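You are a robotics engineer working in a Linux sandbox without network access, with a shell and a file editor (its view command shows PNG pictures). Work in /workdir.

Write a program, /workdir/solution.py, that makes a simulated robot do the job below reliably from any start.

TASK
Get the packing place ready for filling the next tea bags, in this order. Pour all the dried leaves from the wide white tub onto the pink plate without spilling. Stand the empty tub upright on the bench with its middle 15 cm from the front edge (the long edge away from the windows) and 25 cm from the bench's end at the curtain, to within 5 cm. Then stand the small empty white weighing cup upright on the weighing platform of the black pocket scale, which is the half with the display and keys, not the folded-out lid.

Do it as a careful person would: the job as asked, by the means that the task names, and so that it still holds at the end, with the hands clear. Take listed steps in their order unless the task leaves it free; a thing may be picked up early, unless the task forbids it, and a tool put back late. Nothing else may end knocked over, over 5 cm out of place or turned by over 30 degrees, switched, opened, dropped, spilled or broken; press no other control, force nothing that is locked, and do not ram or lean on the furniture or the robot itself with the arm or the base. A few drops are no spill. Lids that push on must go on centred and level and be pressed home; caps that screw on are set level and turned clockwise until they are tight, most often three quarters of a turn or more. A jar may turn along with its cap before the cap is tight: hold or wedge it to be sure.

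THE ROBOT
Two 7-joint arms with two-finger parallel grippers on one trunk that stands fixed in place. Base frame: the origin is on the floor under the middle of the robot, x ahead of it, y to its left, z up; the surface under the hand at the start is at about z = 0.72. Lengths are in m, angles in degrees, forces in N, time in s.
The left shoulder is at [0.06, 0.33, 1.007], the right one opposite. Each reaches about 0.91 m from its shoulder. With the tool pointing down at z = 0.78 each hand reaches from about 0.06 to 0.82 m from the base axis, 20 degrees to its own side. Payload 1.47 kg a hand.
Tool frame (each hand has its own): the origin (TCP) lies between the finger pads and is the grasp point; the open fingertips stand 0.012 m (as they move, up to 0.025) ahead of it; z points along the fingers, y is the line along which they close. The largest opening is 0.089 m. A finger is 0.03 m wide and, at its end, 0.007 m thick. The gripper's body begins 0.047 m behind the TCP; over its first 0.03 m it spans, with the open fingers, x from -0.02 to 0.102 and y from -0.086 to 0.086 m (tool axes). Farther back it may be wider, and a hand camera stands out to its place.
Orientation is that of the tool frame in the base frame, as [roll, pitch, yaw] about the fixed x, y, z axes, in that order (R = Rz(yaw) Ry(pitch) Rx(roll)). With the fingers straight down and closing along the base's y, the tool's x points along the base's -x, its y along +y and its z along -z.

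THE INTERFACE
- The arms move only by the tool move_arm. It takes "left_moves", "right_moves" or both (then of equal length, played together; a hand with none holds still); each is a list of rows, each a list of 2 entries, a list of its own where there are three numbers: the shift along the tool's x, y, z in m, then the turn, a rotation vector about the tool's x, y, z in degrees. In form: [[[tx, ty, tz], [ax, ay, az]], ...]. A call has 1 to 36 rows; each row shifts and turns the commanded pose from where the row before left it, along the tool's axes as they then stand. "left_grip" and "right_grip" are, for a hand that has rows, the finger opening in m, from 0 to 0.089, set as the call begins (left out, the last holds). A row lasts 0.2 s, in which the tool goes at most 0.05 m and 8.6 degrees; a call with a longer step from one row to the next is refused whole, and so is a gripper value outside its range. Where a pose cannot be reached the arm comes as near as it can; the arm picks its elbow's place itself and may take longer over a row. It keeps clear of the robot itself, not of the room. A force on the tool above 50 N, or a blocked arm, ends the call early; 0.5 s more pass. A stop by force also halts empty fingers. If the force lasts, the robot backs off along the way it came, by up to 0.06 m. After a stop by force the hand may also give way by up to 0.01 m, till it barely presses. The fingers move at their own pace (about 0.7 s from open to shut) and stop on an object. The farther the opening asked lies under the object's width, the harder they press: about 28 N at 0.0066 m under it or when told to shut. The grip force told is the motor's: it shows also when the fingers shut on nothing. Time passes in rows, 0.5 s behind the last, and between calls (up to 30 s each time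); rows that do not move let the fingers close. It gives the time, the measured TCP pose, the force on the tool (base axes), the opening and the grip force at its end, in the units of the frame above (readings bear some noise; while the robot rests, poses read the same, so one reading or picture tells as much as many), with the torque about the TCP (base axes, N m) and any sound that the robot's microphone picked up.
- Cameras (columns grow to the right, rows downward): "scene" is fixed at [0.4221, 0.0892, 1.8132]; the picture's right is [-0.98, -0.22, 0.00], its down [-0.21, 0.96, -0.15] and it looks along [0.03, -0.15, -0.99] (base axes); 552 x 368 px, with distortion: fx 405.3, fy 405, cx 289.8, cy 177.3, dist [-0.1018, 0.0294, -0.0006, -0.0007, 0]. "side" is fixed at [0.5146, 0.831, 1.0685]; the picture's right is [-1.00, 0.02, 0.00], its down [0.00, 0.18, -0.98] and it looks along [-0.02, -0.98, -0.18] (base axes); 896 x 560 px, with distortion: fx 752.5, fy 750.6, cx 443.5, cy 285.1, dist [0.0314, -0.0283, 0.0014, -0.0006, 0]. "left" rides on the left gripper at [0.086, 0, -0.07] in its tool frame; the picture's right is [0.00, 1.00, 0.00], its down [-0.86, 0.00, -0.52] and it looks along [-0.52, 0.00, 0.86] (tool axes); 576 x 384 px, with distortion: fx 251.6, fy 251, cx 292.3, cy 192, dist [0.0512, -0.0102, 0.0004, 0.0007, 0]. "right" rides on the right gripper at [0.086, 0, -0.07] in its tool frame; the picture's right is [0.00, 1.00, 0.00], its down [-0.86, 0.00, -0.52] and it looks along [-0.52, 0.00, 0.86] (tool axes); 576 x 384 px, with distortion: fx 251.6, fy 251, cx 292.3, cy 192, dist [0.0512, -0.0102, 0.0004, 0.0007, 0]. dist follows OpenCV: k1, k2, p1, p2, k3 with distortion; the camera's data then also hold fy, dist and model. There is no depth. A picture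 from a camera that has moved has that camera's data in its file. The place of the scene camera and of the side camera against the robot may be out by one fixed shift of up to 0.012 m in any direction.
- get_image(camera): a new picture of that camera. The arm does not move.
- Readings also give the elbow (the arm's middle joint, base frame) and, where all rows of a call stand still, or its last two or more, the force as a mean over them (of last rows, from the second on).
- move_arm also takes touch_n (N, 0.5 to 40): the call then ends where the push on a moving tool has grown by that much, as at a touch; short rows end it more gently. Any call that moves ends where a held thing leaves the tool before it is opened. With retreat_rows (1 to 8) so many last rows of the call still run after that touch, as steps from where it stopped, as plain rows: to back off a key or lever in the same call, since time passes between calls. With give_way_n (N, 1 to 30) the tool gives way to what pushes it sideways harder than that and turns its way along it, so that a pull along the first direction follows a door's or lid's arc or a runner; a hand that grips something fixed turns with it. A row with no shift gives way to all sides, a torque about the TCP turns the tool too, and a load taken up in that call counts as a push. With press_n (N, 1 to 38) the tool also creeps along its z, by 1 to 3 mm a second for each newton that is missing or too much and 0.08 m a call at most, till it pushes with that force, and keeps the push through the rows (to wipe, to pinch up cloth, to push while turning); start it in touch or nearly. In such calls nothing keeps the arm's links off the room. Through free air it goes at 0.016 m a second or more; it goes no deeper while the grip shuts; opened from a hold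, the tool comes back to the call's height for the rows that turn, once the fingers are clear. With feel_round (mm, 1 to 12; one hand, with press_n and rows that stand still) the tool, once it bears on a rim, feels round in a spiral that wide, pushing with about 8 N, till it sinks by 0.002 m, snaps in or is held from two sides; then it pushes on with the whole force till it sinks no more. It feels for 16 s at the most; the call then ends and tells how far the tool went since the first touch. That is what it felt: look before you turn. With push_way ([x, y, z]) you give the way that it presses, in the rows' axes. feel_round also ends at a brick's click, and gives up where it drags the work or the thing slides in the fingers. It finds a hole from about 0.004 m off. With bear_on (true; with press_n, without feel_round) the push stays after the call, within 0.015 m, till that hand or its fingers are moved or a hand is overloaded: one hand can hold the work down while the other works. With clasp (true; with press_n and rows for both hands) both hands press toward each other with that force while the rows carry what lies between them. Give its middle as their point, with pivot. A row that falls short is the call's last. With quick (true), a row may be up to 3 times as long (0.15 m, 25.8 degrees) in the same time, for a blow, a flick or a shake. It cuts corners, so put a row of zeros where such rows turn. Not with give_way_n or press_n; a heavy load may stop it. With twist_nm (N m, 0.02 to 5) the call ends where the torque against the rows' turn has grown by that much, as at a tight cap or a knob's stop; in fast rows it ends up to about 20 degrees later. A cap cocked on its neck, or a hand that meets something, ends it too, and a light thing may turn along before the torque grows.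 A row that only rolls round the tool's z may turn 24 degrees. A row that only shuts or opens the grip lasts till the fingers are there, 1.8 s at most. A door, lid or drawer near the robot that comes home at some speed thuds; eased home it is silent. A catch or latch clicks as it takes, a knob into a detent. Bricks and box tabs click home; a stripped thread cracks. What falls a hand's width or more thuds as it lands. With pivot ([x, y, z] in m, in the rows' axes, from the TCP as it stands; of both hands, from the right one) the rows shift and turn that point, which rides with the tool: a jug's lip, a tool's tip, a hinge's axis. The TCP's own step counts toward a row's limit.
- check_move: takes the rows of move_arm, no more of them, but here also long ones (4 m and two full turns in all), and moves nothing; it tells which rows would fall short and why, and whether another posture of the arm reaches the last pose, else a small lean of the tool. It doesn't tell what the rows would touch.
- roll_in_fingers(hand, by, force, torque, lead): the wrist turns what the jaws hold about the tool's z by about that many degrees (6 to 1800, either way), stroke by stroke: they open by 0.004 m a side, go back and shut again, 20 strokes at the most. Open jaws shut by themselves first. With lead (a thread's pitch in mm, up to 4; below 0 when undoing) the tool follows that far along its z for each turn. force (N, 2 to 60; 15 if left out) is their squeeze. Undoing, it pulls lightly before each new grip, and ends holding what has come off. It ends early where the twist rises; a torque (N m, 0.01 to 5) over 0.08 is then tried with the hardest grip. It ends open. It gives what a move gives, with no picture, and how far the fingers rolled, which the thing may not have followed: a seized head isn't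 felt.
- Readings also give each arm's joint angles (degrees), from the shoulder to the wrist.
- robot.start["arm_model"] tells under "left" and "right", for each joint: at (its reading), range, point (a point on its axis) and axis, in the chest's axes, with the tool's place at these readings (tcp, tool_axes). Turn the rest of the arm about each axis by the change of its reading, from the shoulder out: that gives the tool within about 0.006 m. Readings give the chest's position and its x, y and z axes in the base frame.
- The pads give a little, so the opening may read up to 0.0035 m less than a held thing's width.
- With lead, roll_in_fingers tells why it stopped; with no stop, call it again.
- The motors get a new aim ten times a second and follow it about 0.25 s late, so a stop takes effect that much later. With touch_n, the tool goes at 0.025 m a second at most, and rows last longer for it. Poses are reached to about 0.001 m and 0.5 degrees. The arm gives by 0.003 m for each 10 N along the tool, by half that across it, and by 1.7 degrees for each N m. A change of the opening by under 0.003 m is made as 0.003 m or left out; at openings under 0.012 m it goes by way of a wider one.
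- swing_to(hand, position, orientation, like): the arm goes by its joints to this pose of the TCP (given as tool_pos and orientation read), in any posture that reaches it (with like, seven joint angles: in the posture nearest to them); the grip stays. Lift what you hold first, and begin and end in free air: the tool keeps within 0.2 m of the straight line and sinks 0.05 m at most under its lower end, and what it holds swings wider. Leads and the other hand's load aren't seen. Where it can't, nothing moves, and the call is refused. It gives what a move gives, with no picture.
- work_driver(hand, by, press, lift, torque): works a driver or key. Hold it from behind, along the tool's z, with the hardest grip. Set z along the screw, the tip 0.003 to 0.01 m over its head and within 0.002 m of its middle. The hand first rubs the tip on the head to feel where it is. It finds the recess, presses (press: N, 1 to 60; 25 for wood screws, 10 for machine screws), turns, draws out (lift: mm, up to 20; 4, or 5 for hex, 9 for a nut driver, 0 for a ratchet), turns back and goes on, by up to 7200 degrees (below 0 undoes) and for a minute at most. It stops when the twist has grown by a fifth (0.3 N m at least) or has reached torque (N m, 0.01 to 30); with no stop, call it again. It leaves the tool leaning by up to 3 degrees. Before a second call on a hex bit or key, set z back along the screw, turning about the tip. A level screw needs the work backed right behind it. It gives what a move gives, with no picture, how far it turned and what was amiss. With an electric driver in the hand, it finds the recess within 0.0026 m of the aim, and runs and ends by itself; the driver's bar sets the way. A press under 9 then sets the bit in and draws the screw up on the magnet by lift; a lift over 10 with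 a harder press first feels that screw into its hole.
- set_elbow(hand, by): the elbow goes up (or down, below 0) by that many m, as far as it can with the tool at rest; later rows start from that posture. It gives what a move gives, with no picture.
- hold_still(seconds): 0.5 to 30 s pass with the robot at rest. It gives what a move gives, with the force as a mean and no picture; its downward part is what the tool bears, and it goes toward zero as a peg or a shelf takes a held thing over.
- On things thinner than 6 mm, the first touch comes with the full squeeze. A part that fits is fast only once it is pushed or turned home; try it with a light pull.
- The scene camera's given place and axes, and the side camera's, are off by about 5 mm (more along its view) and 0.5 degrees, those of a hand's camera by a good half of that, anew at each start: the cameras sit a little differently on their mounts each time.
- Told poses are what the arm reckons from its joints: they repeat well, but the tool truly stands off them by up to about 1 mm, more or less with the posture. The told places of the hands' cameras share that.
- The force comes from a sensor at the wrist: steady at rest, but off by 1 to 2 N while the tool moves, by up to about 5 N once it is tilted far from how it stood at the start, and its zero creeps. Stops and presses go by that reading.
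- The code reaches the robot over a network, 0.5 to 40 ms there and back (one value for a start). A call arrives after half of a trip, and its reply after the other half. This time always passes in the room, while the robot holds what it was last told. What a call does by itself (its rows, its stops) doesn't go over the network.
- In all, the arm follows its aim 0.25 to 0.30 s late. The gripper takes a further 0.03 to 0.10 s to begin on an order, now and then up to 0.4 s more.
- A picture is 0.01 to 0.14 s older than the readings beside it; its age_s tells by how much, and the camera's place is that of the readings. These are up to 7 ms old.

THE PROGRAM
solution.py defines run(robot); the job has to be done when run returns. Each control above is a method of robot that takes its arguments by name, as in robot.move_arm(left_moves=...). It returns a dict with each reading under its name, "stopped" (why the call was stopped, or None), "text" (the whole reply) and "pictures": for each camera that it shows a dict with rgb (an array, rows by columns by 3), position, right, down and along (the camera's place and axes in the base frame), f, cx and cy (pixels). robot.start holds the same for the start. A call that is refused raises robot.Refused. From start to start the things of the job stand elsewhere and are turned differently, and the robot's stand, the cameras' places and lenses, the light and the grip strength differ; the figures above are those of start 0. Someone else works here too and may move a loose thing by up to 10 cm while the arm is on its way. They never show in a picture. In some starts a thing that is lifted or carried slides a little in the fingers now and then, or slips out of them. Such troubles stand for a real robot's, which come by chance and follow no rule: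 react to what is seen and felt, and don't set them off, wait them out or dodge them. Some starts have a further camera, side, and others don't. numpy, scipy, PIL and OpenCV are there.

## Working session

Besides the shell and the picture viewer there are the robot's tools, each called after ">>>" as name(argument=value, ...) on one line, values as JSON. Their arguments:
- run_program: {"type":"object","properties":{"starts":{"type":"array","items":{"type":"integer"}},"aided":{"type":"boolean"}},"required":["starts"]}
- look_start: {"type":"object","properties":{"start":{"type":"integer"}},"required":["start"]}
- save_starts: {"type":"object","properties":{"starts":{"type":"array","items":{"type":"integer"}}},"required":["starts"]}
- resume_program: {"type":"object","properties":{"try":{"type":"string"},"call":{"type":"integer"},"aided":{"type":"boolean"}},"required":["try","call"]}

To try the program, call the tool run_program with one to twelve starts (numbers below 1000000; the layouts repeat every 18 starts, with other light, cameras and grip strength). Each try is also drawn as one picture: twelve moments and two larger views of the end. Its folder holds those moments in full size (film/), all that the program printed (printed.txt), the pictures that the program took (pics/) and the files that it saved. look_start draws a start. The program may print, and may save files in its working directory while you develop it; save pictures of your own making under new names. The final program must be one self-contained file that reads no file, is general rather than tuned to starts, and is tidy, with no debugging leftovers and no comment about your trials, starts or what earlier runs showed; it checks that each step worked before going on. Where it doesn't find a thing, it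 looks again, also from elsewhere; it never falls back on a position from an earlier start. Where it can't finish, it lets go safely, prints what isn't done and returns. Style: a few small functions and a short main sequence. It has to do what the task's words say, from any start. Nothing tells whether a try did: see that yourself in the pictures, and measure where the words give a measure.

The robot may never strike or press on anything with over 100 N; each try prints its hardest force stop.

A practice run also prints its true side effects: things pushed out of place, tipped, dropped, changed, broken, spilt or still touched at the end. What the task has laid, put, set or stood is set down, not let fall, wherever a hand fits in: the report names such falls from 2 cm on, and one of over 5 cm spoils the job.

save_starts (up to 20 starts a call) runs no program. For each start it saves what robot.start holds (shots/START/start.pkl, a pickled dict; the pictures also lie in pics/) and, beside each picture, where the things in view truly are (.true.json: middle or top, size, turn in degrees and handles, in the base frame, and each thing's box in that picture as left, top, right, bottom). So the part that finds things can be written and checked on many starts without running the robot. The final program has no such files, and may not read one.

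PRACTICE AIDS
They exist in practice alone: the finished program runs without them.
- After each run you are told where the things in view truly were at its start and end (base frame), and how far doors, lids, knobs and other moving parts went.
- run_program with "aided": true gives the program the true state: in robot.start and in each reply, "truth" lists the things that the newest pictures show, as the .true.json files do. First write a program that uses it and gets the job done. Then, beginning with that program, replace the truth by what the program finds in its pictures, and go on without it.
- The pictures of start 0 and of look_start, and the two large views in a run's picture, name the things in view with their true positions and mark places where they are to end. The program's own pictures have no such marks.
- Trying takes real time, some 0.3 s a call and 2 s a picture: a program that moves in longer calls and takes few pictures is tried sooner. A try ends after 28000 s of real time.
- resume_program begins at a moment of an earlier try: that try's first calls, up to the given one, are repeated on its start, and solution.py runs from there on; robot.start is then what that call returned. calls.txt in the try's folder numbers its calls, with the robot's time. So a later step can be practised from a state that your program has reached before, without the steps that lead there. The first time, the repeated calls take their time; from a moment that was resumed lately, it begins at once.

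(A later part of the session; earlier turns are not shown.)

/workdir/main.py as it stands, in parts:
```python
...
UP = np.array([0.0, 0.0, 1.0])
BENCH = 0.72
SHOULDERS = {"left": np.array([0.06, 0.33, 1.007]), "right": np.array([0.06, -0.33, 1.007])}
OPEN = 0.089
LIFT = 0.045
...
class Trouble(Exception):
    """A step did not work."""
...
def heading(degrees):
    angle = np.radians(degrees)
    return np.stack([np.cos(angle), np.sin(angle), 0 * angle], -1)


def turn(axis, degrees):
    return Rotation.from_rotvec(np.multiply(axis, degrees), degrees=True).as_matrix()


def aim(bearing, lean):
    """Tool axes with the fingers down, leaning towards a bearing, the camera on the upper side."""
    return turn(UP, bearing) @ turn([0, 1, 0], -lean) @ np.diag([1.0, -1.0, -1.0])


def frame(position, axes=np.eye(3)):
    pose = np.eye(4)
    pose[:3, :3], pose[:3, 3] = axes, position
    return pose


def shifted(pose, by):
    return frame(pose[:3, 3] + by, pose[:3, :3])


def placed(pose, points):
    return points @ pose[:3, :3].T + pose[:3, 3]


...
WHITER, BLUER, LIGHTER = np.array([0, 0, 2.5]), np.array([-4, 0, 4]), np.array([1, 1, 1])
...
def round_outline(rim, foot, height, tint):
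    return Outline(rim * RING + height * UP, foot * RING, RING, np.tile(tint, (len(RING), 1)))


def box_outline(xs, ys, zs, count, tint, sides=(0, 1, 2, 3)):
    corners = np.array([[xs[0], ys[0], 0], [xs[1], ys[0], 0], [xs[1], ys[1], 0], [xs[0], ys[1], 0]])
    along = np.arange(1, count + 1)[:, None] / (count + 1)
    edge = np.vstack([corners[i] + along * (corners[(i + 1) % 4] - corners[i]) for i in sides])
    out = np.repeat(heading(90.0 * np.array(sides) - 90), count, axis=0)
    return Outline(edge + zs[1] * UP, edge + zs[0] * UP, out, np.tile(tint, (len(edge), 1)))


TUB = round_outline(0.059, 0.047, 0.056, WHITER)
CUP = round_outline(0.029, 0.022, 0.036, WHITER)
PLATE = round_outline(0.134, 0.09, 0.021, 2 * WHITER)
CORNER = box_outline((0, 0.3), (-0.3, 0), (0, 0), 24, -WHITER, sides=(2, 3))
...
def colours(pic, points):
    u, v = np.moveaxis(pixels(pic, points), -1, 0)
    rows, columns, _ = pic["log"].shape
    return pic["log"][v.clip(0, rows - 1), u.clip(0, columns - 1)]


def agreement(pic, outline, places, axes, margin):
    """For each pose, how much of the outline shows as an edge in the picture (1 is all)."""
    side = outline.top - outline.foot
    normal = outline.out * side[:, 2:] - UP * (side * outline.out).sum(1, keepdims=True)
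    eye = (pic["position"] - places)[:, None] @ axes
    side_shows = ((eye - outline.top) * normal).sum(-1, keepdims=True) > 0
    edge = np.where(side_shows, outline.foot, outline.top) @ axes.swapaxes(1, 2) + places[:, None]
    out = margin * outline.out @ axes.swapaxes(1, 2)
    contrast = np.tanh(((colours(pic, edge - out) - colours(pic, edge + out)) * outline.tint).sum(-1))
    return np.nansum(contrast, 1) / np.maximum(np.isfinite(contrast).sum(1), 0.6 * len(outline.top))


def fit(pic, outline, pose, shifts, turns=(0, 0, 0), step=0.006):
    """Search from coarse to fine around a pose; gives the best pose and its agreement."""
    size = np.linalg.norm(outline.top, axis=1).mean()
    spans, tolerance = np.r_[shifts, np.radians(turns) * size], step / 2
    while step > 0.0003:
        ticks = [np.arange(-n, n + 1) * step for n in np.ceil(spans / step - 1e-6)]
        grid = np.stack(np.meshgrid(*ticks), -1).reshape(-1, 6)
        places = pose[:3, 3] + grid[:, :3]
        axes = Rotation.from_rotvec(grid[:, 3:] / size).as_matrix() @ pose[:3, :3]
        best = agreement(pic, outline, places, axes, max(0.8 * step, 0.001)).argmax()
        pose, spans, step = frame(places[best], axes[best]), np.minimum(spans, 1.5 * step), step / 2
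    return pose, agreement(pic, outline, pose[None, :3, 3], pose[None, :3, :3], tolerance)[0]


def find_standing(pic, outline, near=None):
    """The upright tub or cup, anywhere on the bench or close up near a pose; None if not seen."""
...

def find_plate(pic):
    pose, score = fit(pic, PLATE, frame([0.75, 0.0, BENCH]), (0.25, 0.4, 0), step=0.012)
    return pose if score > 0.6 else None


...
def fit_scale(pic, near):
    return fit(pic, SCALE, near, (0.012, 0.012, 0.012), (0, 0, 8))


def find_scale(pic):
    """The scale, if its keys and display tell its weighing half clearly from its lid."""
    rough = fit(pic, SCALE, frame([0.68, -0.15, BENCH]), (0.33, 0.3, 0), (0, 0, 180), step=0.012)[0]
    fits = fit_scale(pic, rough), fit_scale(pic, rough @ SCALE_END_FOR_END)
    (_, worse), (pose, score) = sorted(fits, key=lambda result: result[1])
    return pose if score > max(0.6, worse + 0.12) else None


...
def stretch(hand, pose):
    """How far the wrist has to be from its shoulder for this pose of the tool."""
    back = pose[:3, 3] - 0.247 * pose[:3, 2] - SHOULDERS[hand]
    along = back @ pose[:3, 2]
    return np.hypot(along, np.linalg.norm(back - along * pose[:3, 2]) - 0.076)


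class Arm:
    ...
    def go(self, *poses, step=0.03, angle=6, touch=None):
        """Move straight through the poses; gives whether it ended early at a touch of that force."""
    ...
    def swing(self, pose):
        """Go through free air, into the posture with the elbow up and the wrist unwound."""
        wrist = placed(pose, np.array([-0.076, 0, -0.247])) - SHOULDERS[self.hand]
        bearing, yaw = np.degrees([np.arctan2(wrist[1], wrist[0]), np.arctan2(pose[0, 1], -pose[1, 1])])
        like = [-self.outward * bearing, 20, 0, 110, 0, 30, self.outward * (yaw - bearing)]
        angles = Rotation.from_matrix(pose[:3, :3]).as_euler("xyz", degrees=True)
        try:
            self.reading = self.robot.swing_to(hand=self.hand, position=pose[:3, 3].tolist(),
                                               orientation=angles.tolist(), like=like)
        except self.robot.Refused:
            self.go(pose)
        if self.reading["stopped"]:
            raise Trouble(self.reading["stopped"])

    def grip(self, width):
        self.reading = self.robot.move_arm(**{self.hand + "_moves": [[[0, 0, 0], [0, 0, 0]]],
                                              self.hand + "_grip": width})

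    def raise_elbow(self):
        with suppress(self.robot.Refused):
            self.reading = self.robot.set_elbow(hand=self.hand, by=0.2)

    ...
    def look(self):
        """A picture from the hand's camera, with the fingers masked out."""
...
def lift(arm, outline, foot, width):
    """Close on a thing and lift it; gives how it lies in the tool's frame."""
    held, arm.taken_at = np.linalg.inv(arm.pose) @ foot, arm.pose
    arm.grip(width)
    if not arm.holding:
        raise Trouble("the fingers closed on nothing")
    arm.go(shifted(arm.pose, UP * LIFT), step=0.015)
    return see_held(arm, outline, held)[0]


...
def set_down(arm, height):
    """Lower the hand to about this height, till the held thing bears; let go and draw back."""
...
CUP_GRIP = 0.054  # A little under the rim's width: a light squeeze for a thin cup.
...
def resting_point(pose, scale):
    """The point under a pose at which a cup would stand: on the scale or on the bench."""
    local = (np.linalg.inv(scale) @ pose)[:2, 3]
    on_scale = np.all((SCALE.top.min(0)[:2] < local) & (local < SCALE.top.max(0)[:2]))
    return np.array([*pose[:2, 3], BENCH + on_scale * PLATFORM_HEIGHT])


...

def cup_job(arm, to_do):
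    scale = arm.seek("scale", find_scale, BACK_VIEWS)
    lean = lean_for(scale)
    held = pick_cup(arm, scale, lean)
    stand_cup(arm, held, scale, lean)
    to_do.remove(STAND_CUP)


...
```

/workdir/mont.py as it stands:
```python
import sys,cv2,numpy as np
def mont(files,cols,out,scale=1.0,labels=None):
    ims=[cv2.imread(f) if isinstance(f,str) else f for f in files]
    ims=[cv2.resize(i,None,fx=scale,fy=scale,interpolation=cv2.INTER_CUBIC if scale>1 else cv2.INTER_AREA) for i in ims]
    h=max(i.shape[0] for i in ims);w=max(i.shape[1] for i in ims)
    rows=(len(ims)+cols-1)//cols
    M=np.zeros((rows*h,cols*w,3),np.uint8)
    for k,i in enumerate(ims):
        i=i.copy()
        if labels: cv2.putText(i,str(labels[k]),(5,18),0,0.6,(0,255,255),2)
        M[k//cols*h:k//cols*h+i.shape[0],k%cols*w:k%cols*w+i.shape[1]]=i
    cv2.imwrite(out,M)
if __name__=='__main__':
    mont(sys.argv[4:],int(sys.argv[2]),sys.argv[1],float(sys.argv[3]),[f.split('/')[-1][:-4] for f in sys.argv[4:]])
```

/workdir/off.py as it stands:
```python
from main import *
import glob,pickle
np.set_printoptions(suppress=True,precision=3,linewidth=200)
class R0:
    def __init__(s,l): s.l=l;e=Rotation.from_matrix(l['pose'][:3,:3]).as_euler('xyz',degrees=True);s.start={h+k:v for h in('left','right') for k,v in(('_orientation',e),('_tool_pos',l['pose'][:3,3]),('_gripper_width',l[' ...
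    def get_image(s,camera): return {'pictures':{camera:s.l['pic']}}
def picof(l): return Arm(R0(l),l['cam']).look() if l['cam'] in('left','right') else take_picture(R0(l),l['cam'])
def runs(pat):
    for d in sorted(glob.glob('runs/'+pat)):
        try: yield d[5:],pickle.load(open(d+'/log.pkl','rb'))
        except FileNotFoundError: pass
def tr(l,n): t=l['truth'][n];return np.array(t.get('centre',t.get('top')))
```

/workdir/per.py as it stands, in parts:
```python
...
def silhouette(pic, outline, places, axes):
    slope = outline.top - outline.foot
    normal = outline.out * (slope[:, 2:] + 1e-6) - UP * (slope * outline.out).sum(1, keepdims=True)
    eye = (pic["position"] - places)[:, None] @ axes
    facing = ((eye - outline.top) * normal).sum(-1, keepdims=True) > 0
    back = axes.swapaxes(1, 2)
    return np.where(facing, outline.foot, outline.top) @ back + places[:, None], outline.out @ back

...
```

```bash
cd /workdir && python3 rep.py 017
```

```text
017_start206 L8 tub[2 0] cup[ 0  0 18] slide 1 slide 1 CO0.88 CU0.92 CUh0.72 PL0.96 PLh0.52 SC0.91 TU0.97 TUh0.91 t97
017_start212 L14 tub[ 4 -2] cup[-173 -105    8] slide 1 slide 0 CO0.85 CU0.42 CUh0.93 PL0.94 PLh0.55 SC0.94 TU1.00 TUh0.92 t152
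         TROUBLE stand_cup>go ('the held thing slipped out of the fingers',)
         TROUBLE pick_cup>seek ('the cup was not found',)
         TROUBLE pick_cup>seek ('the cup was not found',)
         TROUBLE pick_cup>seek ('the cup was not found',)
         TROUBLE pick_cup>seek ('the cup was not found',)
017_start213 L15 tub[ 7 -5] cup[ 0  1 18] slide 1 slide 1 CO0.86 CU0.98 CUh0.72 PL0.96 PLh0.59 SC0.92 TU1.00 TUh0.92 t92
017_start214 L16 tub[3 0] cup[ 0  2 18] slide 0 slide 1 CO0.99 CU0.98 CUh0.79 PL0.87 PLh0.49 SC0.86 TU1.00 TUh0.89 t92
017_start215 L17 tub[ 7 -1] cup[-199  -81    4] slide 1 slide 0 CO0.85 CU0.50 CUh0.97 PL0.98 PLh0.52 SC0.90 TU0.96 TUh0.92 t153
         TROUBLE stand_cup>go ('the held thing slipped out of the fingers',)
         TROUBLE pick_cup>seek ('the cup was not found',)
         TROUBLE pick_cup>seek ('the cup was not found',)
         TROUBLE pick_cup>seek ('the cup was not found',)
         TROUBLE pick_cup>seek ('the cup was not found',)
017_start216 L0 tub[2 2] cup[ 0  3 18] slide 1 slide 1 CO0.86 CU0.98 CUh0.69 PL0.96 PLh0.55 SC0.90 TU0.99 TUh0.93 t94
017_start217 L1 tub[ 3 -3] cup[ 1 -1 18] slide 0 slide 0 CO0.86 CU0.99 CUh0.73 PL0.97 PLh0.55 SC0.91 TU0.98 TUh0.93 t96
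017_start224 L8 tub[8 0] cup[ 0  0 18] slide 1 slide 1 CO0.86 CU0.94 CUh0.81 PL0.96 PLh0.52 SC0.90 TU0.97 TUh0.90 t101
```

```bash
cd /workdir && for s in 212 215; do cut -c1-200 runs/017_start$s/out.txt | sed -n '/^47 /,/^56 /p'; done; cat > t1.py <<'E'
from off import *
from mont import mont
ims=[];lab=[]
for p in ('017_start212','017_start215'):
  for d,L in runs(p):
    print(L[-1]['truth']['weighing cup'])
    for i in (15,16,17): ims.append(L[i]['pic']['rgb'][...,::-1]);lab.append(d+' '+str(i))
mont(ims,3,'v/a.png',0.9,lab)
E
python3 t1.py; ls runs/017_start212/film
```

```text
47 pick_cup>close_in>look pic#14
      fit CUP [ 0.4956 -0.4092  0.7192] tilt 0 yaw 0 score 1.00
48 pick_cup>lift>grip t74.7 r p[0.4945, -0.4061, 0.7512] q[-22, 20, 21, 138, -84, 38, 138] F[0.2, 0.2, 0.9] w0.0551 g2.7  
49 pick_cup>lift>go t76.0 r p[0.4945, -0.406, 0.7965] q[-24, 11, 23, 141, -74, 37, 128] F[-0.2, 0.1, 0.5] w0.0551 g2.8  
50 pick_cup>lift>see_held>look pic#15
      TRUE cup [ 0.496 -0.408  0.783] yaw 11.0 tilt 0
      fit CUP [ 0.4985 -0.4081  0.7641] tilt 0 yaw -0 score 0.93
51 stand_cup>go t78.5 r p[0.6104, -0.2536, 0.7974] q[-12, 29, 30, 117, -75, 46, 121] F[-0.1, 0.4, 0.6] w0.054 g0.0 stopped in row 10 (right hand): the held thing left the tool; the commanded pose is n
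   TROUBLE stand_cup>go ('the held thing slipped out of the fingers',)
52 let_go>rise>go t79.8 r p[0.61, -0.2534, 0.8896] q[-15, 17, 34, 118, -60, 49, 107] F[-0.5, 0.2, 0.5] w0.054 g0.0  
53 seek>swing t81.9 r p[0.6201, -0.08, 1.0503] q[45, 7, -18, 107, -19, 40, 39] F[-0.3, -0.1, -0.4] w0.054 g0.0  
54 seek>look pic#16
      TRUE cup [ 0.617 -0.313  0.748] yaw 122.0 tilt 77
      fit SCALE [ 0.791  -0.2074  0.72  ] tilt 0 yaw -100 score 0.94
      fit SCALE [ 0.7925 -0.2085  0.7181] tilt 0 yaw -101 score 0.89
      fit SCALE [ 0.7569 -0.2604  0.7155] tilt 0 yaw 81 score 0.60
55 pick_cup>seek>swing t85.2 r p[0.4398, -0.1207, 1.1202] q[19, -16, 10, 110, -2, 76, 30] F[-0.2, 0.4, -0.1] w0.054 g0.1  
56 pick_cup>seek>look pic#17
47 pick_cup>close_in>look pic#14
      fit CUP [ 0.544  -0.2765  0.7166] tilt 0 yaw 0 score 1.00
48 pick_cup>lift>grip t76.5 r p[0.5402, -0.2741, 0.751] q[29, 23, -19, 133, -90, 18, 132] F[-0.8, 0.0, 0.8] w0.056 g4.0  
49 pick_cup>lift>go t77.9 r p[0.5389, -0.2742, 0.7954] q[28, 14, -18, 137, -79, 20, 120] F[-0.9, 0.3, -0.1] w0.0556 g6.5  
50 pick_cup>lift>see_held>look pic#15
      TRUE cup [ 0.544 -0.278  0.782] yaw 49.0 tilt 0
      fit CUP [ 0.5423 -0.279   0.7612] tilt 0 yaw 1 score 0.97
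51 stand_cup>go t79.2 r p[0.5943, -0.221, 0.7956] q[29, 23, -13, 124, -65, 25, 111] F[-0.8, 0.0, -0.4] w0.0528 g0.0 stopped in row 5 (right hand): the held thing left the tool; the commanded pose is n
   TROUBLE stand_cup>go ('the held thing slipped out of the fingers',)
52 let_go>rise>go t80.6 r p[0.593, -0.2205, 0.8901] q[27, 10, -9, 125, -52, 33, 95] F[-1.3, -0.1, -0.2] w0.0528 g0.0  
53 seek>swing t82.4 r p[0.6199, -0.0803, 1.0508] q[45, 6, -18, 107, -19, 39, 40] F[-0.7, 0.2, 0.1] w0.0528 g0.0  
54 seek>look pic#16
      TRUE cup [ 0.583 -0.267  0.744] yaw 73.0 tilt 77
      fit SCALE [ 0.7839 -0.1886  0.72  ] tilt 0 yaw -28 score 0.92
      fit SCALE [ 0.7831 -0.1886  0.7204] tilt 0 yaw -28 score 0.88
      fit SCALE [ 0.822  -0.2385  0.717 ] tilt 0 yaw 153 score 0.58
55 pick_cup>seek>swing t85.4 r p[0.4398, -0.1197, 1.12] q[19, -16, 10, 110, -2, 76, 30] F[-0.3, 0.1, 0.4] w0.0528 g0.0  
56 pick_cup>seek>look pic#17
{'name': 'weighing cup', 'centre': [0.617, -0.313, 0.748], 'size': [0.058, 0.058, 0.036], 'yaw': 122.0, 'tilt': 77, 'foot_top_z': [0.704, 0.791]}
{'name': 'weighing cup', 'centre': [0.583, -0.267, 0.744], 'size': [0.058, 0.058, 0.036], 'yaw': 73.0, 'tilt': 77, 'foot_top_z': [0.701, 0.788]}
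00_0s.png
01_13s.png
02_32s.png
03_45s.png
04_60s.png
05_78s.png
06_93s.png
07_109s.png
08_115s.png
09_130s.png
10_149s.png
11_152s.png
```

View /workdir/v/a.png

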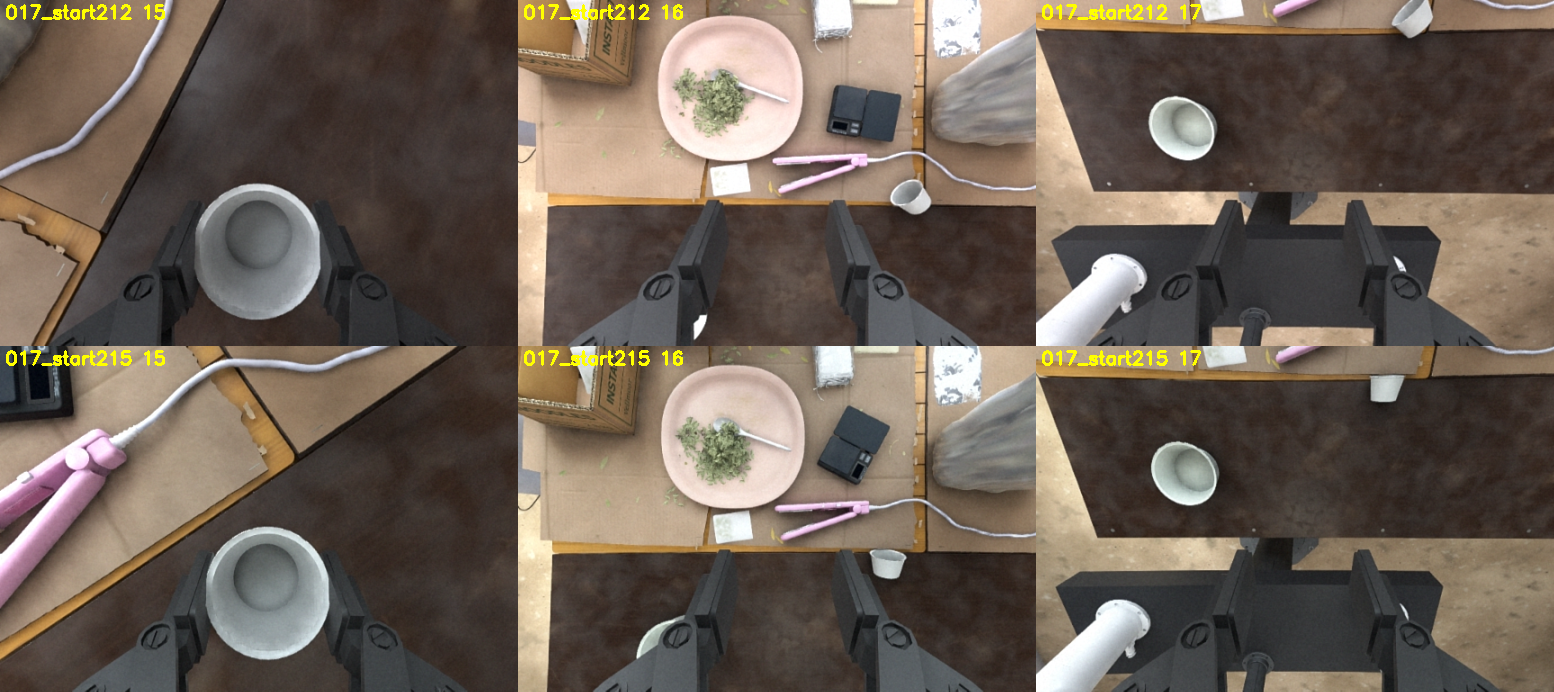

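```bash
cd /workdir && cp main.py main_v1.py && python3 - <<'E'
s=open('main.py').read()
old=s[s.index("    side_shows = ((eye"):s.index("    contrast = np.tanh")]
new='''    side_shows, facing = ((eye - outline.top) * normal).sum(-1, keepdims=True) > 0, np.sign(eye[..., 2:])
    edge = np.where(side_shows == (facing > 0), outline.foot, outline.top)
    out = np.cross(np.cross(UP, outline.out), eye - edge)
    out = (margin * facing * out / np.linalg.norm(out, axis=-1, keepdims=True)) @ axes.swapaxes(1, 2)
    edge = edge @ axes.swapaxes(1, 2) + places[:, None]
'''
s=s.replace(old,new)
open('main.py','w').write(s)
E
cat > t4.py <<'E'
from off import *
import main,main_v1,time,collections
D=collections.defaultdict(list);tt=[0,0]
for d,L in runs('01[567]*'):
    if int(d.split('start')[1])%3: continue
    for l in L[:19]:
        pic=picof(l);tag=l['tag']
        if not l['fits']: continue
        n=l['fits'][0][0]
        for k,m in enumerate((main_v1,main)):
            t=time.time()
            if 'seek' in tag:
                if n=='SCALE':
                    p=m.find_scale(pic);sc=-1 if p is None else m.fit_scale(pic,p)[1]
                    if p is None:p=np.eye(4)
                elif n=='PLATE':p,sc=m.fit(pic,m.PLATE,frame([0.75,0,BENCH]),(0.25,0.4,0),step=0.012)
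                elif n=='CORNER':p,sc=m.fit(pic,m.CORNER,frame([0.33,0.4,BENCH]),(0.14,0.2,0),(0,0,3),step=0.012)
                else:p,sc=m.fit(pic,getattr(m,n),frame([0.55,-0.08,BENCH]),(0.38,0.55,0))
            else:p,sc=m.fit(pic,getattr(m,n),l['fits'][0][1],(0.012,)*3)
            tt[k]+=time.time()-t
            T={'TUB':'leaf tub','CUP':'weighing cup','PLATE':'plastic plate','SCALE':'scale platform','CORNER':'packing bench'}[n]
            e=np.linalg.norm(p[:2,3]-tr(l,T)[:2]-([-0.355,0.66] if n=='CORNER' else np.zeros(2)))
            D[n,'seek' if 'seek' in tag else 'held' if 'held' in tag else 'near',k].append((sc,e*1000))
for k in sorted(D):
    a=np.array(D[k]);print(k,len(a),'score',np.percentile(a[:,0],[0,10,50]),'err',np.percentile(a[:,1],[50,90,100]))
print(tt)
E
python3 t4.py
```

```text
('CORNER', 'seek', 0) 7 score [0.786 0.83  0.954] err [ 4.334  7.423 10.826]
('CORNER', 'seek', 1) 7 score [0.779 0.828 0.91 ] err [ 4.462  7.967 10.525]
('CUP', 'held', 0) 15 score [0.686 0.709 0.865] err [3.184 4.219 5.829]
('CUP', 'held', 1) 15 score [0.67  0.69  0.838] err [3.378 4.219 5.829]
('CUP', 'near', 0) 21 score [0.967 0.982 0.998] err [3.475 4.14  4.246]
('CUP', 'near', 1) 21 score [0.964 0.981 0.998] err [3.475 4.202 4.272]
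('CUP', 'seek', 0) 6 score [0.979 0.98  0.985] err [4.102 6.427 6.943]
('CUP', 'seek', 1) 6 score [0.98  0.98  0.992] err [4.517 6.39  6.943]
('PLATE', 'seek', 0) 6 score [0.955 0.956 0.96 ] err [2.786 6.107 6.291]
('PLATE', 'seek', 1) 6 score [0.956 0.957 0.96 ] err [2.715 6.107 6.291]
('SCALE', 'seek', 0) 6 score [0.883 0.888 0.895] err [3.855 4.766 4.862]
('SCALE', 'seek', 1) 6 score [0.889 0.89  0.892] err [4.026 5.505 5.923]
('TUB', 'held', 0) 19 score [0.814 0.846 0.937] err [ 5.992 11.329 12.519]
('TUB', 'held', 1) 19 score [0.784 0.844 0.932] err [ 5.992 11.381 12.519]
('TUB', 'near', 0) 27 score [0.972 0.983 0.997] err [3.005 4.588 5.368]
('TUB', 'near', 1) 27 score [0.979 0.984 0.997] err [3.067 4.686 5.548]
('TUB', 'seek', 0) 7 score [0.979 0.98  0.992] err [3.135 6.185 7.134]
('TUB', 'seek', 1) 7 score [0.978 0.982 0.994] err [2.795 5.72  6.247]
[17.13862633705139, 17.781282424926758]
```

```bash
cd /workdir && cat > t5.py <<'E'
from off import *
import time,sys
LYING=turn([0,1,0],77)
def find_lying(pic,step=0.008):
    fits=[fit(pic,CUP,frame([x,y,BENCH+0.022],LYING),(0.048,0.048,0),(0,0,180),step=step) for x in np.arange(0.25,1,0.1) for y in np.arange(-0.6,0.3,0.1)]
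    return sorted(fits,key=lambda r:-r[1])
if __name__=='__main__':
  for p in ('017_start212','017_start215'):
    for d,L in runs(p):
        for l in L[16:22]:
          pic=picof(l)
          for st in (0.012,0.008):
            t=time.time();F=find_lying(pic,st);print(d,l['cam'],st,'%.1fs'%(time.time()-t),tr(l,'weighing cup'),[(placed(p,0.018*UP).round(3).tolist()[:2],round(np.degrees(np.arctan2(p[1,2],p[0,2]))),round(float(s),2)) for p,s in F[:3]])
E
python3 t5.py
```

```text
017_start212 right 0.012 3.8s [ 0.617 -0.313  0.748] [([0.617, -0.31], 47, 0.9), ([0.617, -0.311], 46, 0.9), ([0.939, -0.168], -26, 0.82)]
017_start212 right 0.008 7.7s [ 0.617 -0.313  0.748] [([0.617, -0.311], 49, 0.95), ([0.629, -0.115], -169, 0.75), ([0.673, -0.152], 6, 0.72)]
017_start212 right 0.012 3.4s [ 0.617 -0.313  0.748] [([0.615, -0.304], -33, 0.98), ([0.615, -0.303], -32, 0.96), ([0.271, 0.016], 175, 0.94)]
017_start212 right 0.008 7.9s [ 0.617 -0.313  0.748] [([0.271, 0.015], 172, 0.91), ([0.615, -0.304], -33, 0.91), ([0.615, -0.304], -33, 0.91)]
017_start212 right 0.012 3.9s [ 0.617 -0.313  0.748] [([0.621, -0.254], 0, 0.84), ([0.621, -0.254], 0, 0.84), ([0.633, 0.029], 7, 0.84)]
017_start212 right 0.008 7.5s [ 0.617 -0.313  0.748] [([0.621, -0.255], -1, 0.81), ([0.621, -0.255], -1, 0.81), ([0.621, -0.255], -1, 0.81)]
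017_start212 right 0.012 3.3s [ 0.617 -0.313  0.748] [([0.615, -0.644], -4, 0.84), ([0.616, -0.425], -1, 0.83), ([0.615, -0.574], -4, 0.83)]
017_start212 right 0.008 7.2s [ 0.617 -0.313  0.748] [([0.616, -0.426], -1, 0.86), ([0.617, -0.386], -1, 0.85), ([0.615, -0.643], -2, 0.85)]
017_start212 right 0.012 3.5s [ 0.617 -0.313  0.748] [([0.618, -0.31], 43, 0.9), ([0.618, -0.31], 45, 0.89), ([0.272, -0.089], -170, 0.78)]
017_start212 right 0.008 7.8s [ 0.617 -0.313  0.748] [([0.617, -0.31], 48, 0.92), ([0.63, -0.119], -166, 0.76), ([0.274, 0.048], 177, 0.72)]
017_start212 scene 0.012 3.4s [ 0.617 -0.313  0.748] [([0.631, -0.505], -178, 0.91), ([0.755, -0.307], -97, 0.83), ([0.91, -0.641], -80, 0.82)]
017_start212 scene 0.008 8.4s [ 0.617 -0.313  0.748] [([0.631, -0.511], -174, 0.89), ([0.631, -0.464], 177, 0.78), ([0.912, -0.642], -87, 0.76)]
017_start215 right 0.012 3.5s [ 0.583 -0.267  0.744] [([0.934, -0.17], -20, 0.83), ([0.628, -0.123], -170, 0.8), ([0.626, -0.503], -176, 0.8)]
017_start215 right 0.008 7.9s [ 0.583 -0.267  0.744] [([0.584, -0.275], 154, 0.77), ([0.944, -0.175], 141, 0.74), ([0.671, -0.154], 6, 0.72)]
017_start215 right 0.012 3.0s [ 0.583 -0.267  0.744] [([0.271, 0.014], -177, 0.89), ([0.27, 0.013], 175, 0.87), ([0.615, -0.44], -5, 0.86)]
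017_start215 right 0.008 7.3s [ 0.583 -0.267  0.744] [([0.271, 0.012], 175, 0.88), ([0.616, -0.405], -4, 0.86), ([0.615, -0.441], -5, 0.85)]
017_start215 right 0.012 3.4s [ 0.583 -0.267  0.744] [([0.581, -0.279], -2, 0.91), ([0.632, 0.026], 6, 0.84), ([0.587, -0.265], -83, 0.8)]
017_start215 right 0.008 8.0s [ 0.583 -0.267  0.744] [([0.582, -0.282], -2, 0.89), ([0.625, 0.122], -2, 0.79), ([0.595, -0.275], 136, 0.78)]
017_start215 right 0.012 2.9s [ 0.583 -0.267  0.744] [([0.587, -0.267], -83, 0.9), ([0.587, -0.267], -83, 0.9), ([0.592, -0.268], -101, 0.84)]
017_start215 right 0.008 7.2s [ 0.583 -0.267  0.744] [([0.613, -0.427], -1, 0.86), ([0.587, -0.267], -83, 0.86), ([0.587, -0.267], -83, 0.86)]
017_start215 right 0.012 3.5s [ 0.583 -0.267  0.744] [([0.583, -0.275], 151, 0.83), ([0.584, -0.267], -113, 0.82), ([0.625, -0.505], -176, 0.82)]
017_start215 right 0.008 7.2s [ 0.583 -0.267  0.744] [([0.583, -0.275], 150, 0.83), ([0.583, -0.275], 150, 0.83), ([0.672, -0.159], 7, 0.76)]
017_start215 scene 0.012 3.5s [ 0.583 -0.267  0.744] [([0.613, -0.475], 179, 0.87), ([0.577, -0.27], 75, 0.82), ([0.575, -0.27], -109, 0.82)]
017_start215 scene 0.008 8.1s [ 0.583 -0.267  0.744] [([0.613, -0.475], 179, 0.84), ([0.614, -0.467], 175, 0.81), ([0.574, -0.269], 73, 0.8)]
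```

```bash
cd /workdir && python3 - <<'E'
s=open('main.py').read()
old=s[s.index("def agreement("):s.index("def fit(")]
new='''def silhouette(outline, eye):
    """A thing's edge points as seen from eyes in its own frame, and the way outwards at each."""
    side, above = outline.top - outline.foot, np.sign(eye[..., 2:])
    normal = outline.out * side[:, 2:] - UP * (side * outline.out).sum(1, keepdims=True)
    shows = above * ((eye - outline.top) * normal).sum(-1, keepdims=True)
    change = np.minimum(abs(shows - np.roll(shows, 1, 1)), abs(shows - np.roll(shows, -1, 1)))
    down = np.clip(0.5 + (shows - 1e-9) / (8 * change + 1e-12), 0, 1)
    edge = outline.top - down * side
    out = np.where(down % 1 > 0, normal, above * np.cross(np.cross(UP, outline.out), eye - edge))
    return edge, out / np.linalg.norm(out, axis=-1, keepdims=True)


def agreement(pic, outline, places, axes, margin):
    """For each pose, how much of the outline shows as an edge in the picture (1 is all)."""
    edge, out = silhouette(outline, (pic["position"] - places)[:, None] @ axes)
    edge, out = edge @ axes.swapaxes(1, 2) + places[:, None], margin * out @ axes.swapaxes(1, 2)
    contrast = np.tanh(((colours(pic, edge - out) - colours(pic, edge + out)) * outline.tint).sum(-1))
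    return np.nansum(contrast, 1) / np.maximum(np.isfinite(contrast).sum(1), 0.6 * len(outline.top))


'''
s=s.replace(old,new)
open('main.py','w').write(s)
E
sed -i 's/for st in (0.012,0.008)/for st in (0.012,)/' t5.py; python3 t4.py & python3 t5.py > t5.out; wait; cat t5.out
```

```text
('CORNER', 'seek', 0) 7 score [0.786 0.83  0.954] err [ 4.334  7.423 10.826]
('CORNER', 'seek', 1) 7 score [0.779 0.828 0.91 ] err [ 4.462  7.967 10.525]
('CUP', 'held', 0) 15 score [0.686 0.709 0.865] err [3.184 4.219 5.829]
('CUP', 'held', 1) 15 score [0.67  0.69  0.838] err [3.378 4.219 5.829]
('CUP', 'near', 0) 21 score [0.967 0.982 0.998] err [3.475 4.14  4.246]
('CUP', 'near', 1) 21 score [0.964 0.981 0.998] err [3.475 4.202 4.272]
('CUP', 'seek', 0) 6 score [0.979 0.98  0.985] err [4.102 6.427 6.943]
('CUP', 'seek', 1) 6 score [0.968 0.971 0.986] err [4.578 5.523 5.618]
('PLATE', 'seek', 0) 6 score [0.955 0.956 0.96 ] err [2.786 6.107 6.291]
('PLATE', 'seek', 1) 6 score [0.956 0.957 0.96 ] err [2.715 6.107 6.291]
('SCALE', 'seek', 0) 6 score [0.883 0.888 0.895] err [3.855 4.766 4.862]
('SCALE', 'seek', 1) 6 score [0.889 0.89  0.892] err [4.026 5.505 5.923]
('TUB', 'held', 0) 19 score [0.814 0.846 0.937] err [ 5.992 11.329 12.519]
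('TUB', 'held', 1) 19 score [0.736 0.781 0.862] err [ 6.178 11.541 12.973]
('TUB', 'near', 0) 27 score [0.972 0.983 0.997] err [3.005 4.588 5.368]
('TUB', 'near', 1) 27 score [0.88  0.899 0.992] err [2.918 4.584 4.864]
('TUB', 'seek', 0) 7 score [0.979 0.98  0.992] err [3.135 6.185 7.134]
('TUB', 'seek', 1) 7 score [0.977 0.979 0.994] err [3.135 5.92  6.247]
[18.210151195526123, 20.210753917694092]
017_start212 right 0.012 4.1s [ 0.617 -0.313  0.748] [([0.617, -0.31], 49, 0.91), ([0.617, -0.31], 48, 0.9), ([0.945, -0.171], 136, 0.77)]
017_start212 right 0.012 3.9s [ 0.617 -0.313  0.748] [([0.613, -0.306], -33, 0.95), ([0.616, -0.309], 53, 0.95), ([0.269, 0.012], 175, 0.78)]
017_start212 right 0.012 3.6s [ 0.617 -0.313  0.748] [([0.634, 0.03], 9, 0.69), ([0.27, -0.016], 101, 0.69), ([0.626, 0.097], -1, 0.65)]
017_start212 right 0.012 3.8s [ 0.617 -0.313  0.748] [([0.617, -0.302], -26, 0.73), ([0.449, 0.067], 111, 0.67), ([0.615, -0.645], -3, 0.66)]
017_start212 right 0.012 3.9s [ 0.617 -0.313  0.748] [([0.618, -0.31], 51, 0.9), ([0.618, -0.31], 46, 0.89), ([0.273, -0.091], -174, 0.77)]
017_start212 scene 0.012 3.5s [ 0.617 -0.313  0.748] [([0.624, -0.311], 62, 0.85), ([0.911, -0.642], -88, 0.77), ([0.621, -0.311], -15, 0.77)]
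017_start215 right 0.012 4.1s [ 0.583 -0.267  0.744] [([0.585, -0.272], 98, 0.85), ([0.958, 0.269], 119, 0.83), ([0.585, -0.266], -115, 0.81)]
017_start215 right 0.012 3.7s [ 0.583 -0.267  0.744] [([0.27, 0.01], -167, 0.76), ([0.638, 0.013], -168, 0.75), ([0.271, 0.01], 178, 0.73)]
017_start215 right 0.012 4.0s [ 0.583 -0.267  0.744] [([0.581, -0.266], -2, 0.92), ([0.587, -0.266], -77, 0.83), ([0.594, -0.274], 148, 0.74)]
017_start215 right 0.012 4.0s [ 0.583 -0.267  0.744] [([0.587, -0.267], -83, 0.92), ([0.58, -0.269], 4, 0.92), ([0.592, -0.267], -162, 0.87)]
017_start215 right 0.012 3.7s [ 0.583 -0.267  0.744] [([0.584, -0.265], -104, 0.89), ([0.585, -0.273], 94, 0.86), ([0.584, -0.266], -112, 0.85)]
017_start215 scene 0.012 3.8s [ 0.583 -0.267  0.744] [([0.571, -0.272], 78, 0.88), ([0.573, -0.274], -109, 0.76), ([0.639, 0.02], -4, 0.72)]
```

```bash
cd /workdir && cp main_v1.py main.py && python3 - <<'E'
s=open('main.py').read()
s=s.replace('''TUB = round_outline(''','''def lying_cup_outline():
    """The cup on its side, measured from under its rim, with its mouth towards x."""
    box = box_outline((0, 1), (-75, 75), (0, 0), 10, WHITER)
    along, around = box.top[:, :1], box.top[:, 1]
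    lying = frame([-0.035, 0, 0.02], turn([0, 1, 0], 77))
    top, foot = (placed(lying, (0.0205 + 0.008 * along) * heading(angle) + 0.036 * along * UP)
                 for angle in (180 - around, around))
    return box._replace(top=top, foot=foot)


TUB = round_outline(''')
s=s.replace('''PLATE = round_outline(''','''LYING_CUP = lying_cup_outline()
PLATE = round_outline(''')
open('main.py','w').write(s)
E
cat > t5.py <<'E'
from off import *
import time,sys
for p in ('017_start212','017_start215'):
    for d,L in runs(p):
        for l in L[16:21]:
            pic=picof(l);c=tr(l,'weighing cup')
            t=time.time();p,s=fit(pic,LYING_CUP,frame([c[0]+0.03,c[1]+0.04,BENCH]),(0.12,0.12,0),(0,0,180));print(d,'%.1fs'%(time.time()-t),c,np.array(pic['position'])-c,placed(p,np.array([-0.0175,0,0])).round(3).tolist()[:2],round(np.degrees(np.arctan2(p[1,0],p[0,0]))),round(float(s),2),'standing',round(float(fit(pic,CUP,p,(0.03,0.03,0.012))[1]),2))
E
python3 t5.py
```

```text
017_start212 1.2s [ 0.617 -0.313  0.748] [0.039 0.233 0.407] [0.617, -0.313] 49 0.9 standing 0.72
017_start212 0.8s [ 0.617 -0.313  0.748] [-0.105  0.192  0.456] [0.617, -0.311] 49 0.96 standing 0.65
017_start212 1.3s [ 0.617 -0.313  0.748] [-0.132  0.394  0.391] [0.622, -0.249] 11 0.51 standing 0.36
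017_start212 1.0s [ 0.617 -0.313  0.748] [-0.153 -0.007  0.391] [0.617, -0.302] -33 0.76 standing 0.56
017_start212 1.1s [ 0.617 -0.313  0.748] [0.032 0.262 0.431] [0.618, -0.313] 48 0.91 standing 0.75
017_start215 0.8s [ 0.583 -0.267  0.744] [0.073 0.187 0.411] [0.583, -0.268] -2 0.96 standing 0.71
017_start215 1.3s [ 0.583 -0.267  0.744] [-0.071  0.147  0.459] [0.582, -0.268] 1 0.98 standing 0.55
017_start215 0.8s [ 0.583 -0.267  0.744] [-0.098  0.348  0.395] [0.582, -0.265] 1 0.86 standing 0.74
017_start215 1.1s [ 0.583 -0.267  0.744] [-0.118 -0.053  0.395] [0.581, -0.269] 3 0.91 standing 0.72
017_start215 0.8s [ 0.583 -0.267  0.744] [0.065 0.217 0.437] [0.583, -0.268] -1 0.97 standing 0.65
```

```bash
cd /workdir && cat > t6.py <<'E'
from off import *
import time,sys
def G(pic):
    return max((fit(pic,LYING_CUP,frame([x,y,BENCH]),(0.096,0.096,0),(0,0,180)) for x in np.arange(0.3,1,0.2) for y in np.arange(-0.55,0.3,0.2)),key=lambda r:r[1])
k=int(sys.argv[1]);n=0
for d,L in runs('01[67]*'):
    idx=[i for i,l in enumerate(L) if 'seek' in l['tag'] and l['cam']!='left'][:7]
    if d[-3:] not in('212','215'): idx=idx[:2] if int(d[-3:])%3==0 else []
    else: idx=idx[2:]+[20,21]
    for i in idx:
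        n+=1
        if n%2!=k: continue
        l=L[i];t=time.time();p,s=G(picof(l));print(d,i,'%.1fs'%(time.time()-t),tr(l,'weighing cup'),l['truth']['weighing cup']['tilt'],p[:2,3],round(np.degrees(np.arctan2(p[1,0],p[0,0]))),round(float(s),2))
E
python3 t6.py 0 > a0 & python3 t6.py 1 > a1; wait; sort a0 a1
```

```text
016_start201 10 11.9s [ 0.317 -0.224  0.738] 0 [0.601 0.057] 90 0.66
016_start201 11 11.9s [ 0.317 -0.224  0.738] 0 [0.593 0.055] 99 0.64
016_start204 10 12.0s [ 0.336 -0.094  0.738] 0 [ 0.952 -0.123] -79 0.64
016_start204 11 11.8s [ 0.336 -0.094  0.738] 0 [ 0.626 -0.328] -87 0.73
016_start207 10 12.6s [ 0.329 -0.334  0.738] 0 [0.602 0.116] 101 0.7
016_start207 11 12.0s [ 0.329 -0.334  0.738] 0 [ 0.343 -0.328] 8 0.62
016_start210 16 12.3s [0.533 0.025 0.738] 0 [0.588 0.123] -171 0.69
016_start210 17 11.8s [0.533 0.025 0.738] 0 [0.545 0.032] 3 0.53
017_start212 16 11.0s [ 0.617 -0.313  0.748] 77 [ 0.627 -0.298] 53 0.88
017_start212 17 11.4s [ 0.617 -0.313  0.748] 77 [ 0.628 -0.298] 51 0.94
017_start212 18 11.0s [ 0.617 -0.313  0.748] 77 [0.64  0.046] 90 0.57
017_start212 19 11.3s [ 0.617 -0.313  0.748] 77 [ 0.631 -0.311] -33 0.75
017_start212 20 11.0s [ 0.617 -0.313  0.748] 77 [ 0.629 -0.301] 45 0.85
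017_start212 20 11.1s [ 0.617 -0.313  0.748] 77 [ 0.629 -0.301] 45 0.85
017_start212 21 11.2s [ 0.617 -0.313  0.748] 77 [ 0.632 -0.302] 50 0.75
017_start213 10 12.1s [ 0.494 -0.432  0.738] 0 [ 0.496 -0.444] -107 0.97
017_start213 11 11.3s [ 0.494 -0.432  0.738] 0 [ 0.648 -0.223] -47 0.6
017_start215 16 11.4s [ 0.583 -0.267  0.744] 77 [ 0.6   -0.269] -2 0.96
017_start215 17 11.2s [ 0.583 -0.267  0.744] 77 [ 0.599 -0.268] 0 0.96
017_start215 18 11.7s [ 0.583 -0.267  0.744] 77 [ 0.6   -0.265] 1 0.86
017_start215 19 11.3s [ 0.583 -0.267  0.744] 77 [ 0.598 -0.268] 3 0.91
017_start215 20 11.0s [ 0.583 -0.267  0.744] 77 [ 0.601 -0.269] -1 0.97
017_start215 20 11.3s [ 0.583 -0.267  0.744] 77 [ 0.601 -0.269] -1 0.97
017_start215 21 11.4s [ 0.583 -0.267  0.744] 77 [ 0.589 -0.269] -1 0.81
017_start216 10 11.6s [ 0.355 -0.223  0.738] 0 [ 0.345 -0.228] -139 0.75
017_start216 11 11.8s [ 0.355 -0.223  0.738] 0 [ 0.623 -0.383] -80 0.68
```

```bash
cd /workdir && python3 - <<'E'
s=open('main.py').read()
s=s.replace('''def find_plate(pic):''','''def find_lying_cup(pic, near, reach):
    pose, score = fit(pic, LYING_CUP, frame([*near[:2, 3], BENCH]), (reach, reach, 0), (0, 0, 180))
    return pose if score > 0.8 else None


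def find_plate(pic):''')
s=s.replace('''        like = [-self.outward * bearing, 20, 0, 110, 0, 30, self.outward * (yaw - bearing)]
''','''        like = [-self.outward * bearing, 20, 0, 110, 0, 30, (self.outward * (yaw - bearing) + 180) % 360 - 180]
''')
s=s.replace('''def cup_job(arm, to_do):
''','''def lying_grasp(cup):
    """The grasp of a lying cup from above its foot, leaning outwards as far as the reach needs."""
    out = (cup[:3, 3] - SHOULDERS["right"]) * [1, 1, 0]
    for lean in range(0, 50, 10):
        axes = turn(np.cross(out, UP) / np.linalg.norm(out), lean) @ cup[:3, :3] @ aim(0, -20)
        pose = frame(resting_point(cup, cup[:3, 3]), axes)
        if stretch("right", pose) < 0.62:
            break
    return pose


def right_cup(arm):
    """If the cup lies on its side near the hand, stand it up again where it was taken."""
    arm.grip(OPEN)
    cup = arm.pose
    for reach in (0.15, 0.024):
        cup = find_lying_cup(arm.look(), cup, reach)
        if cup is None:
            return
        arm.swing(shifted(lying_grasp(cup), UP * 0.11))
    arm.go(lying_grasp(cup), step=0.01, touch=3)
    arm.squeeze(CUP_GRIP)
    arm.go(shifted(arm.pose, UP * 0.09), step=0.015)
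    arm.swing(shifted(arm.taken_at, UP * 0.09))
    set_down(arm, arm.taken_at[2, 3])
    if find_standing(arm.look(), CUP, frame([*arm.taken_at[:2, 3], BENCH])) is None:
        raise Trouble("the cup has fallen over")


def cup_job(arm, to_do):
    if arm.taken_at is not None:
        right_cup(arm)
''')
s=s.replace("pose = frame(resting_point(cup, cup[:3, 3]), axes)","pose = frame(placed(cup, np.array([-0.005, 0, 0.031])), axes)")
s=s.replace('''    def raise_elbow(self):''','''    def squeeze(self, width):
        self.grip(width)
        if not self.holding:
            raise Trouble("the fingers closed on nothing")

    def raise_elbow(self):''')
s=s.replace('''    arm.grip(width)
    if not arm.holding:
        raise Trouble("the fingers closed on nothing")
    arm.go(shifted(arm.pose, UP * LIFT)''','''    arm.squeeze(width)
    arm.go(shifted(arm.pose, UP * LIFT)''')
open('main.py','w').write(s)
E
cat main.py harness.py > solution.py; python3 -c "import main"
```

```text
(no output)
```

>>> run_program(starts=[212,215], aided=true)

```text
start 212: the program ran to its end; ended at 95 s after 60 calls; force stops 0; side effects: none; picture: runs/018_start212/film.png
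truly, at the start (base frame, m): leaf tub middle [0.519, 0.209, 0.748], turned -36.0 degrees; plastic plate middle [0.815, 0.01, 0.734], turned -90.0 degrees; packing bench top [0.635, -0.31, 0.72], turned -90.0 degrees; weighing cup middle [0.493, -0.409, 0.738], turned 13.0 degrees; scale platform top [0.79, -0.208, 0.74], turned -100.0 degrees; crimping iron jaw middle [0.651, -0.143, 0.735], turned to 16.0 degrees (shut 16.0, open 0.0); dried leaf middle [0.624, -0.074, 0.724], turned 45.0 degrees; dried leaf middle [0.636, -0.062, 0.724], turned 8.0 degrees; mini crimping iron middle [0.682, -0.162, 0.735], turned 93.0 degrees
truly, at the end (base frame, m): leaf tub middle [0.433, 0.101, 0.748], turned -43.0 degrees; plastic plate middle [0.815, 0.01, 0.734], turned -90.0 degrees; packing bench top [0.635, -0.31, 0.72], turned -90.0 degrees; weighing cup middle [0.79, -0.207, 0.758], turned 40.0 degrees; scale platform top [0.79, -0.208, 0.74], turned -100.0 degrees; scale tare key middle [0.75, -0.217, 0.737], slid to -0.0 (shut 0.0, open 0.002); scale power key middle [0.739, -0.215, 0.737], slid to -0.0 (shut 0.0, open 0.002); pocket scale middle [0.777, -0.203, 0.732], turned -100.0 degrees; crimping iron switch middle [0.689, -0.181, 0.747], slid to 0.007 (shut 0.0, open 0.007); scale lid middle [0.766, -0.263, 0.739], turned to 180.0 degrees (shut 0.0, open 180.0); mini crimping iron middle [0.682, -0.162, 0.735], turned 93.0 degrees; dried leaf middle [0.872, -0.229, 0.724], turned -60.0 degrees; crimping iron jaw middle [0.651, -0.143, 0.735], turned to 16.0 degrees (shut 16.0, open 0.0); dried leaf middle [0.789, -0.309, 0.724], turned 10.0 degrees; plastic spoon middle [0.819, -0.025, 0.73], turned 72.0 degrees; dried leaf middle [0.636, -0.062, 0.724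], turned 8.0 degrees
truly, parts that move: crimping iron jaw turns from 16 (shut) to 0 (open) degrees: 16 at the start, 16 to 16 on the way, 16 at the end; scale power key slides from 0 (shut) to 2 (open) mm: -0 at the start, -0 to -0 on the way, -0 at the end; scale tare key slides from 0 (shut) to 2 (open) mm: -0 at the start, -0 to -0 on the way, -0 at the end; crimping iron switch slides from 0 (shut) to 7 (open) mm: 7 at the start, 7 to 7 on the way, 7 at the end; scale lid turns from 0 (shut) to 180 (open) degrees: 180 at the start, 180 to 180 on the way, 180 at the end

start 215: the program ran to its end; ended at 94 s after 60 calls; force stops 0; side effects: none; picture: runs/018_start215/film.png
truly, at the start (base frame, m): leaf tub middle [0.358, 0.028, 0.748], turned -154.0 degrees; plastic plate middle [0.815, 0.01, 0.734], turned -90.0 degrees; packing bench top [0.635, -0.31, 0.72], turned -90.0 degrees; weighing cup middle [0.546, -0.276, 0.738], turned 50.0 degrees; scale platform top [0.782, -0.186, 0.74], turned -28.0 degrees; leaf sack middle [0.777, -0.457, 0.908], turned -90.0 degrees; crimping iron jaw middle [0.651, -0.143, 0.735], turned to 16.0 degrees (shut 16.0, open 0.0); mini crimping iron middle [0.682, -0.162, 0.735], turned 93.0 degrees; scale power key middle [0.774, -0.237, 0.737], slid to -0.0 (shut 0.0, open 0.002); scale tare key middle [0.779, -0.227, 0.737], slid to -0.0 (shut 0.0, open 0.002); pocket scale middle [0.774, -0.197, 0.732], turned -28.0 degrees; dried leaf middle [0.624, -0.074, 0.724], turned 45.0 degrees; dried leaf middle [0.636, -0.062, 0.724], turned 8.0 degrees; scale lid middle [0.828, -0.225, 0.739], turned to 180.0 degrees (shut 0.0, open 180.0); crimping iron cord middle [0.703, -0.59, 0.729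]; unsealed tea bag middle [0.649, 0.013, 0.725], its own corners [[0.671, 0.053, 0.726], [0.617, 0.046, 0.726], [0.627, -0.023, 0.725], [0.681, -0.016, 0.725]], 100% lying open
truly, at the end (base frame, m): leaf tub middle [0.435, 0.101, 0.748], turned -158.0 degrees; plastic plate middle [0.815, 0.01, 0.734], turned -90.0 degrees; packing bench top [0.635, -0.31, 0.72], turned -90.0 degrees; weighing cup middle [0.784, -0.185, 0.758], turned 48.0 degrees; scale platform top [0.782, -0.186, 0.74], turned -28.0 degrees; crimping iron switch middle [0.689, -0.181, 0.747], slid to 0.007 (shut 0.0, open 0.007); pocket scale middle [0.774, -0.197, 0.732], turned -28.0 degrees; scale tare key middle [0.779, -0.227, 0.737], slid to -0.0 (shut 0.0, open 0.002); scale power key middle [0.774, -0.237, 0.737], slid to -0.0 (shut 0.0, open 0.002); mini crimping iron middle [0.682, -0.162, 0.735], turned 93.0 degrees; scale lid middle [0.828, -0.225, 0.739], turned to 180.0 degrees (shut 0.0, open 180.0); crimping iron jaw middle [0.651, -0.143, 0.735], turned to 16.0 degrees (shut 16.0, open 0.0); dry stalk middle [0.797, -0.291, 0.724], turned -90.0 degrees; dried leaf middle [0.872, -0.229, 0.724], turned -60.0 degrees; dried leaf middle [0.789, -0.309, 0.724], turned 10.0 degrees; dried leaf middle [0.636, -0.062, 0.724], turned 8.0 degrees
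truly, parts that move: crimping iron jaw turns from 16 (shut) to 0 (open) degrees: 16 at the start, 16 to 16 on the way, 16 at the end; scale power key slides from 0 (shut) to 2 (open) mm: -0 at the start, -0 to -0 on the way, -0 at the end; scale tare key slides from 0 (shut) to 2 (open) mm: -0 at the start, -0 to -0 on the way, -0 at the end; scale lid turns from 0 (shut) to 180 (open) degrees: 180 at the start, 180 to 180 on the way, 180 at the end; crimping iron switch slides from 0 (shut) to 7 (open) mm: 7 at the start, 7 to 7 on the way, 7 at the end
```

```bash
cd /workdir && python3 rep.py 018; for s in 212 215; do grep -A3 right_cup runs/018_start$s/out.txt | cut -c1-170 | head -24; done
```

```text
018_start212 L14 tub[3 1] cup[ 0  1 18] slide 1 slide 1 CO0.85 CU0.97 CUh0.80 PL0.96 PLh0.55 SC0.91 TU1.00 TUh0.92 t94
018_start215 L17 tub[5 1] cup[ 2  1 18] slide 1 slide 1 CO0.84 CU0.99 CUh0.70 PL0.97 PLh0.55 SC0.91 TU0.96 TUh0.93 t92
```

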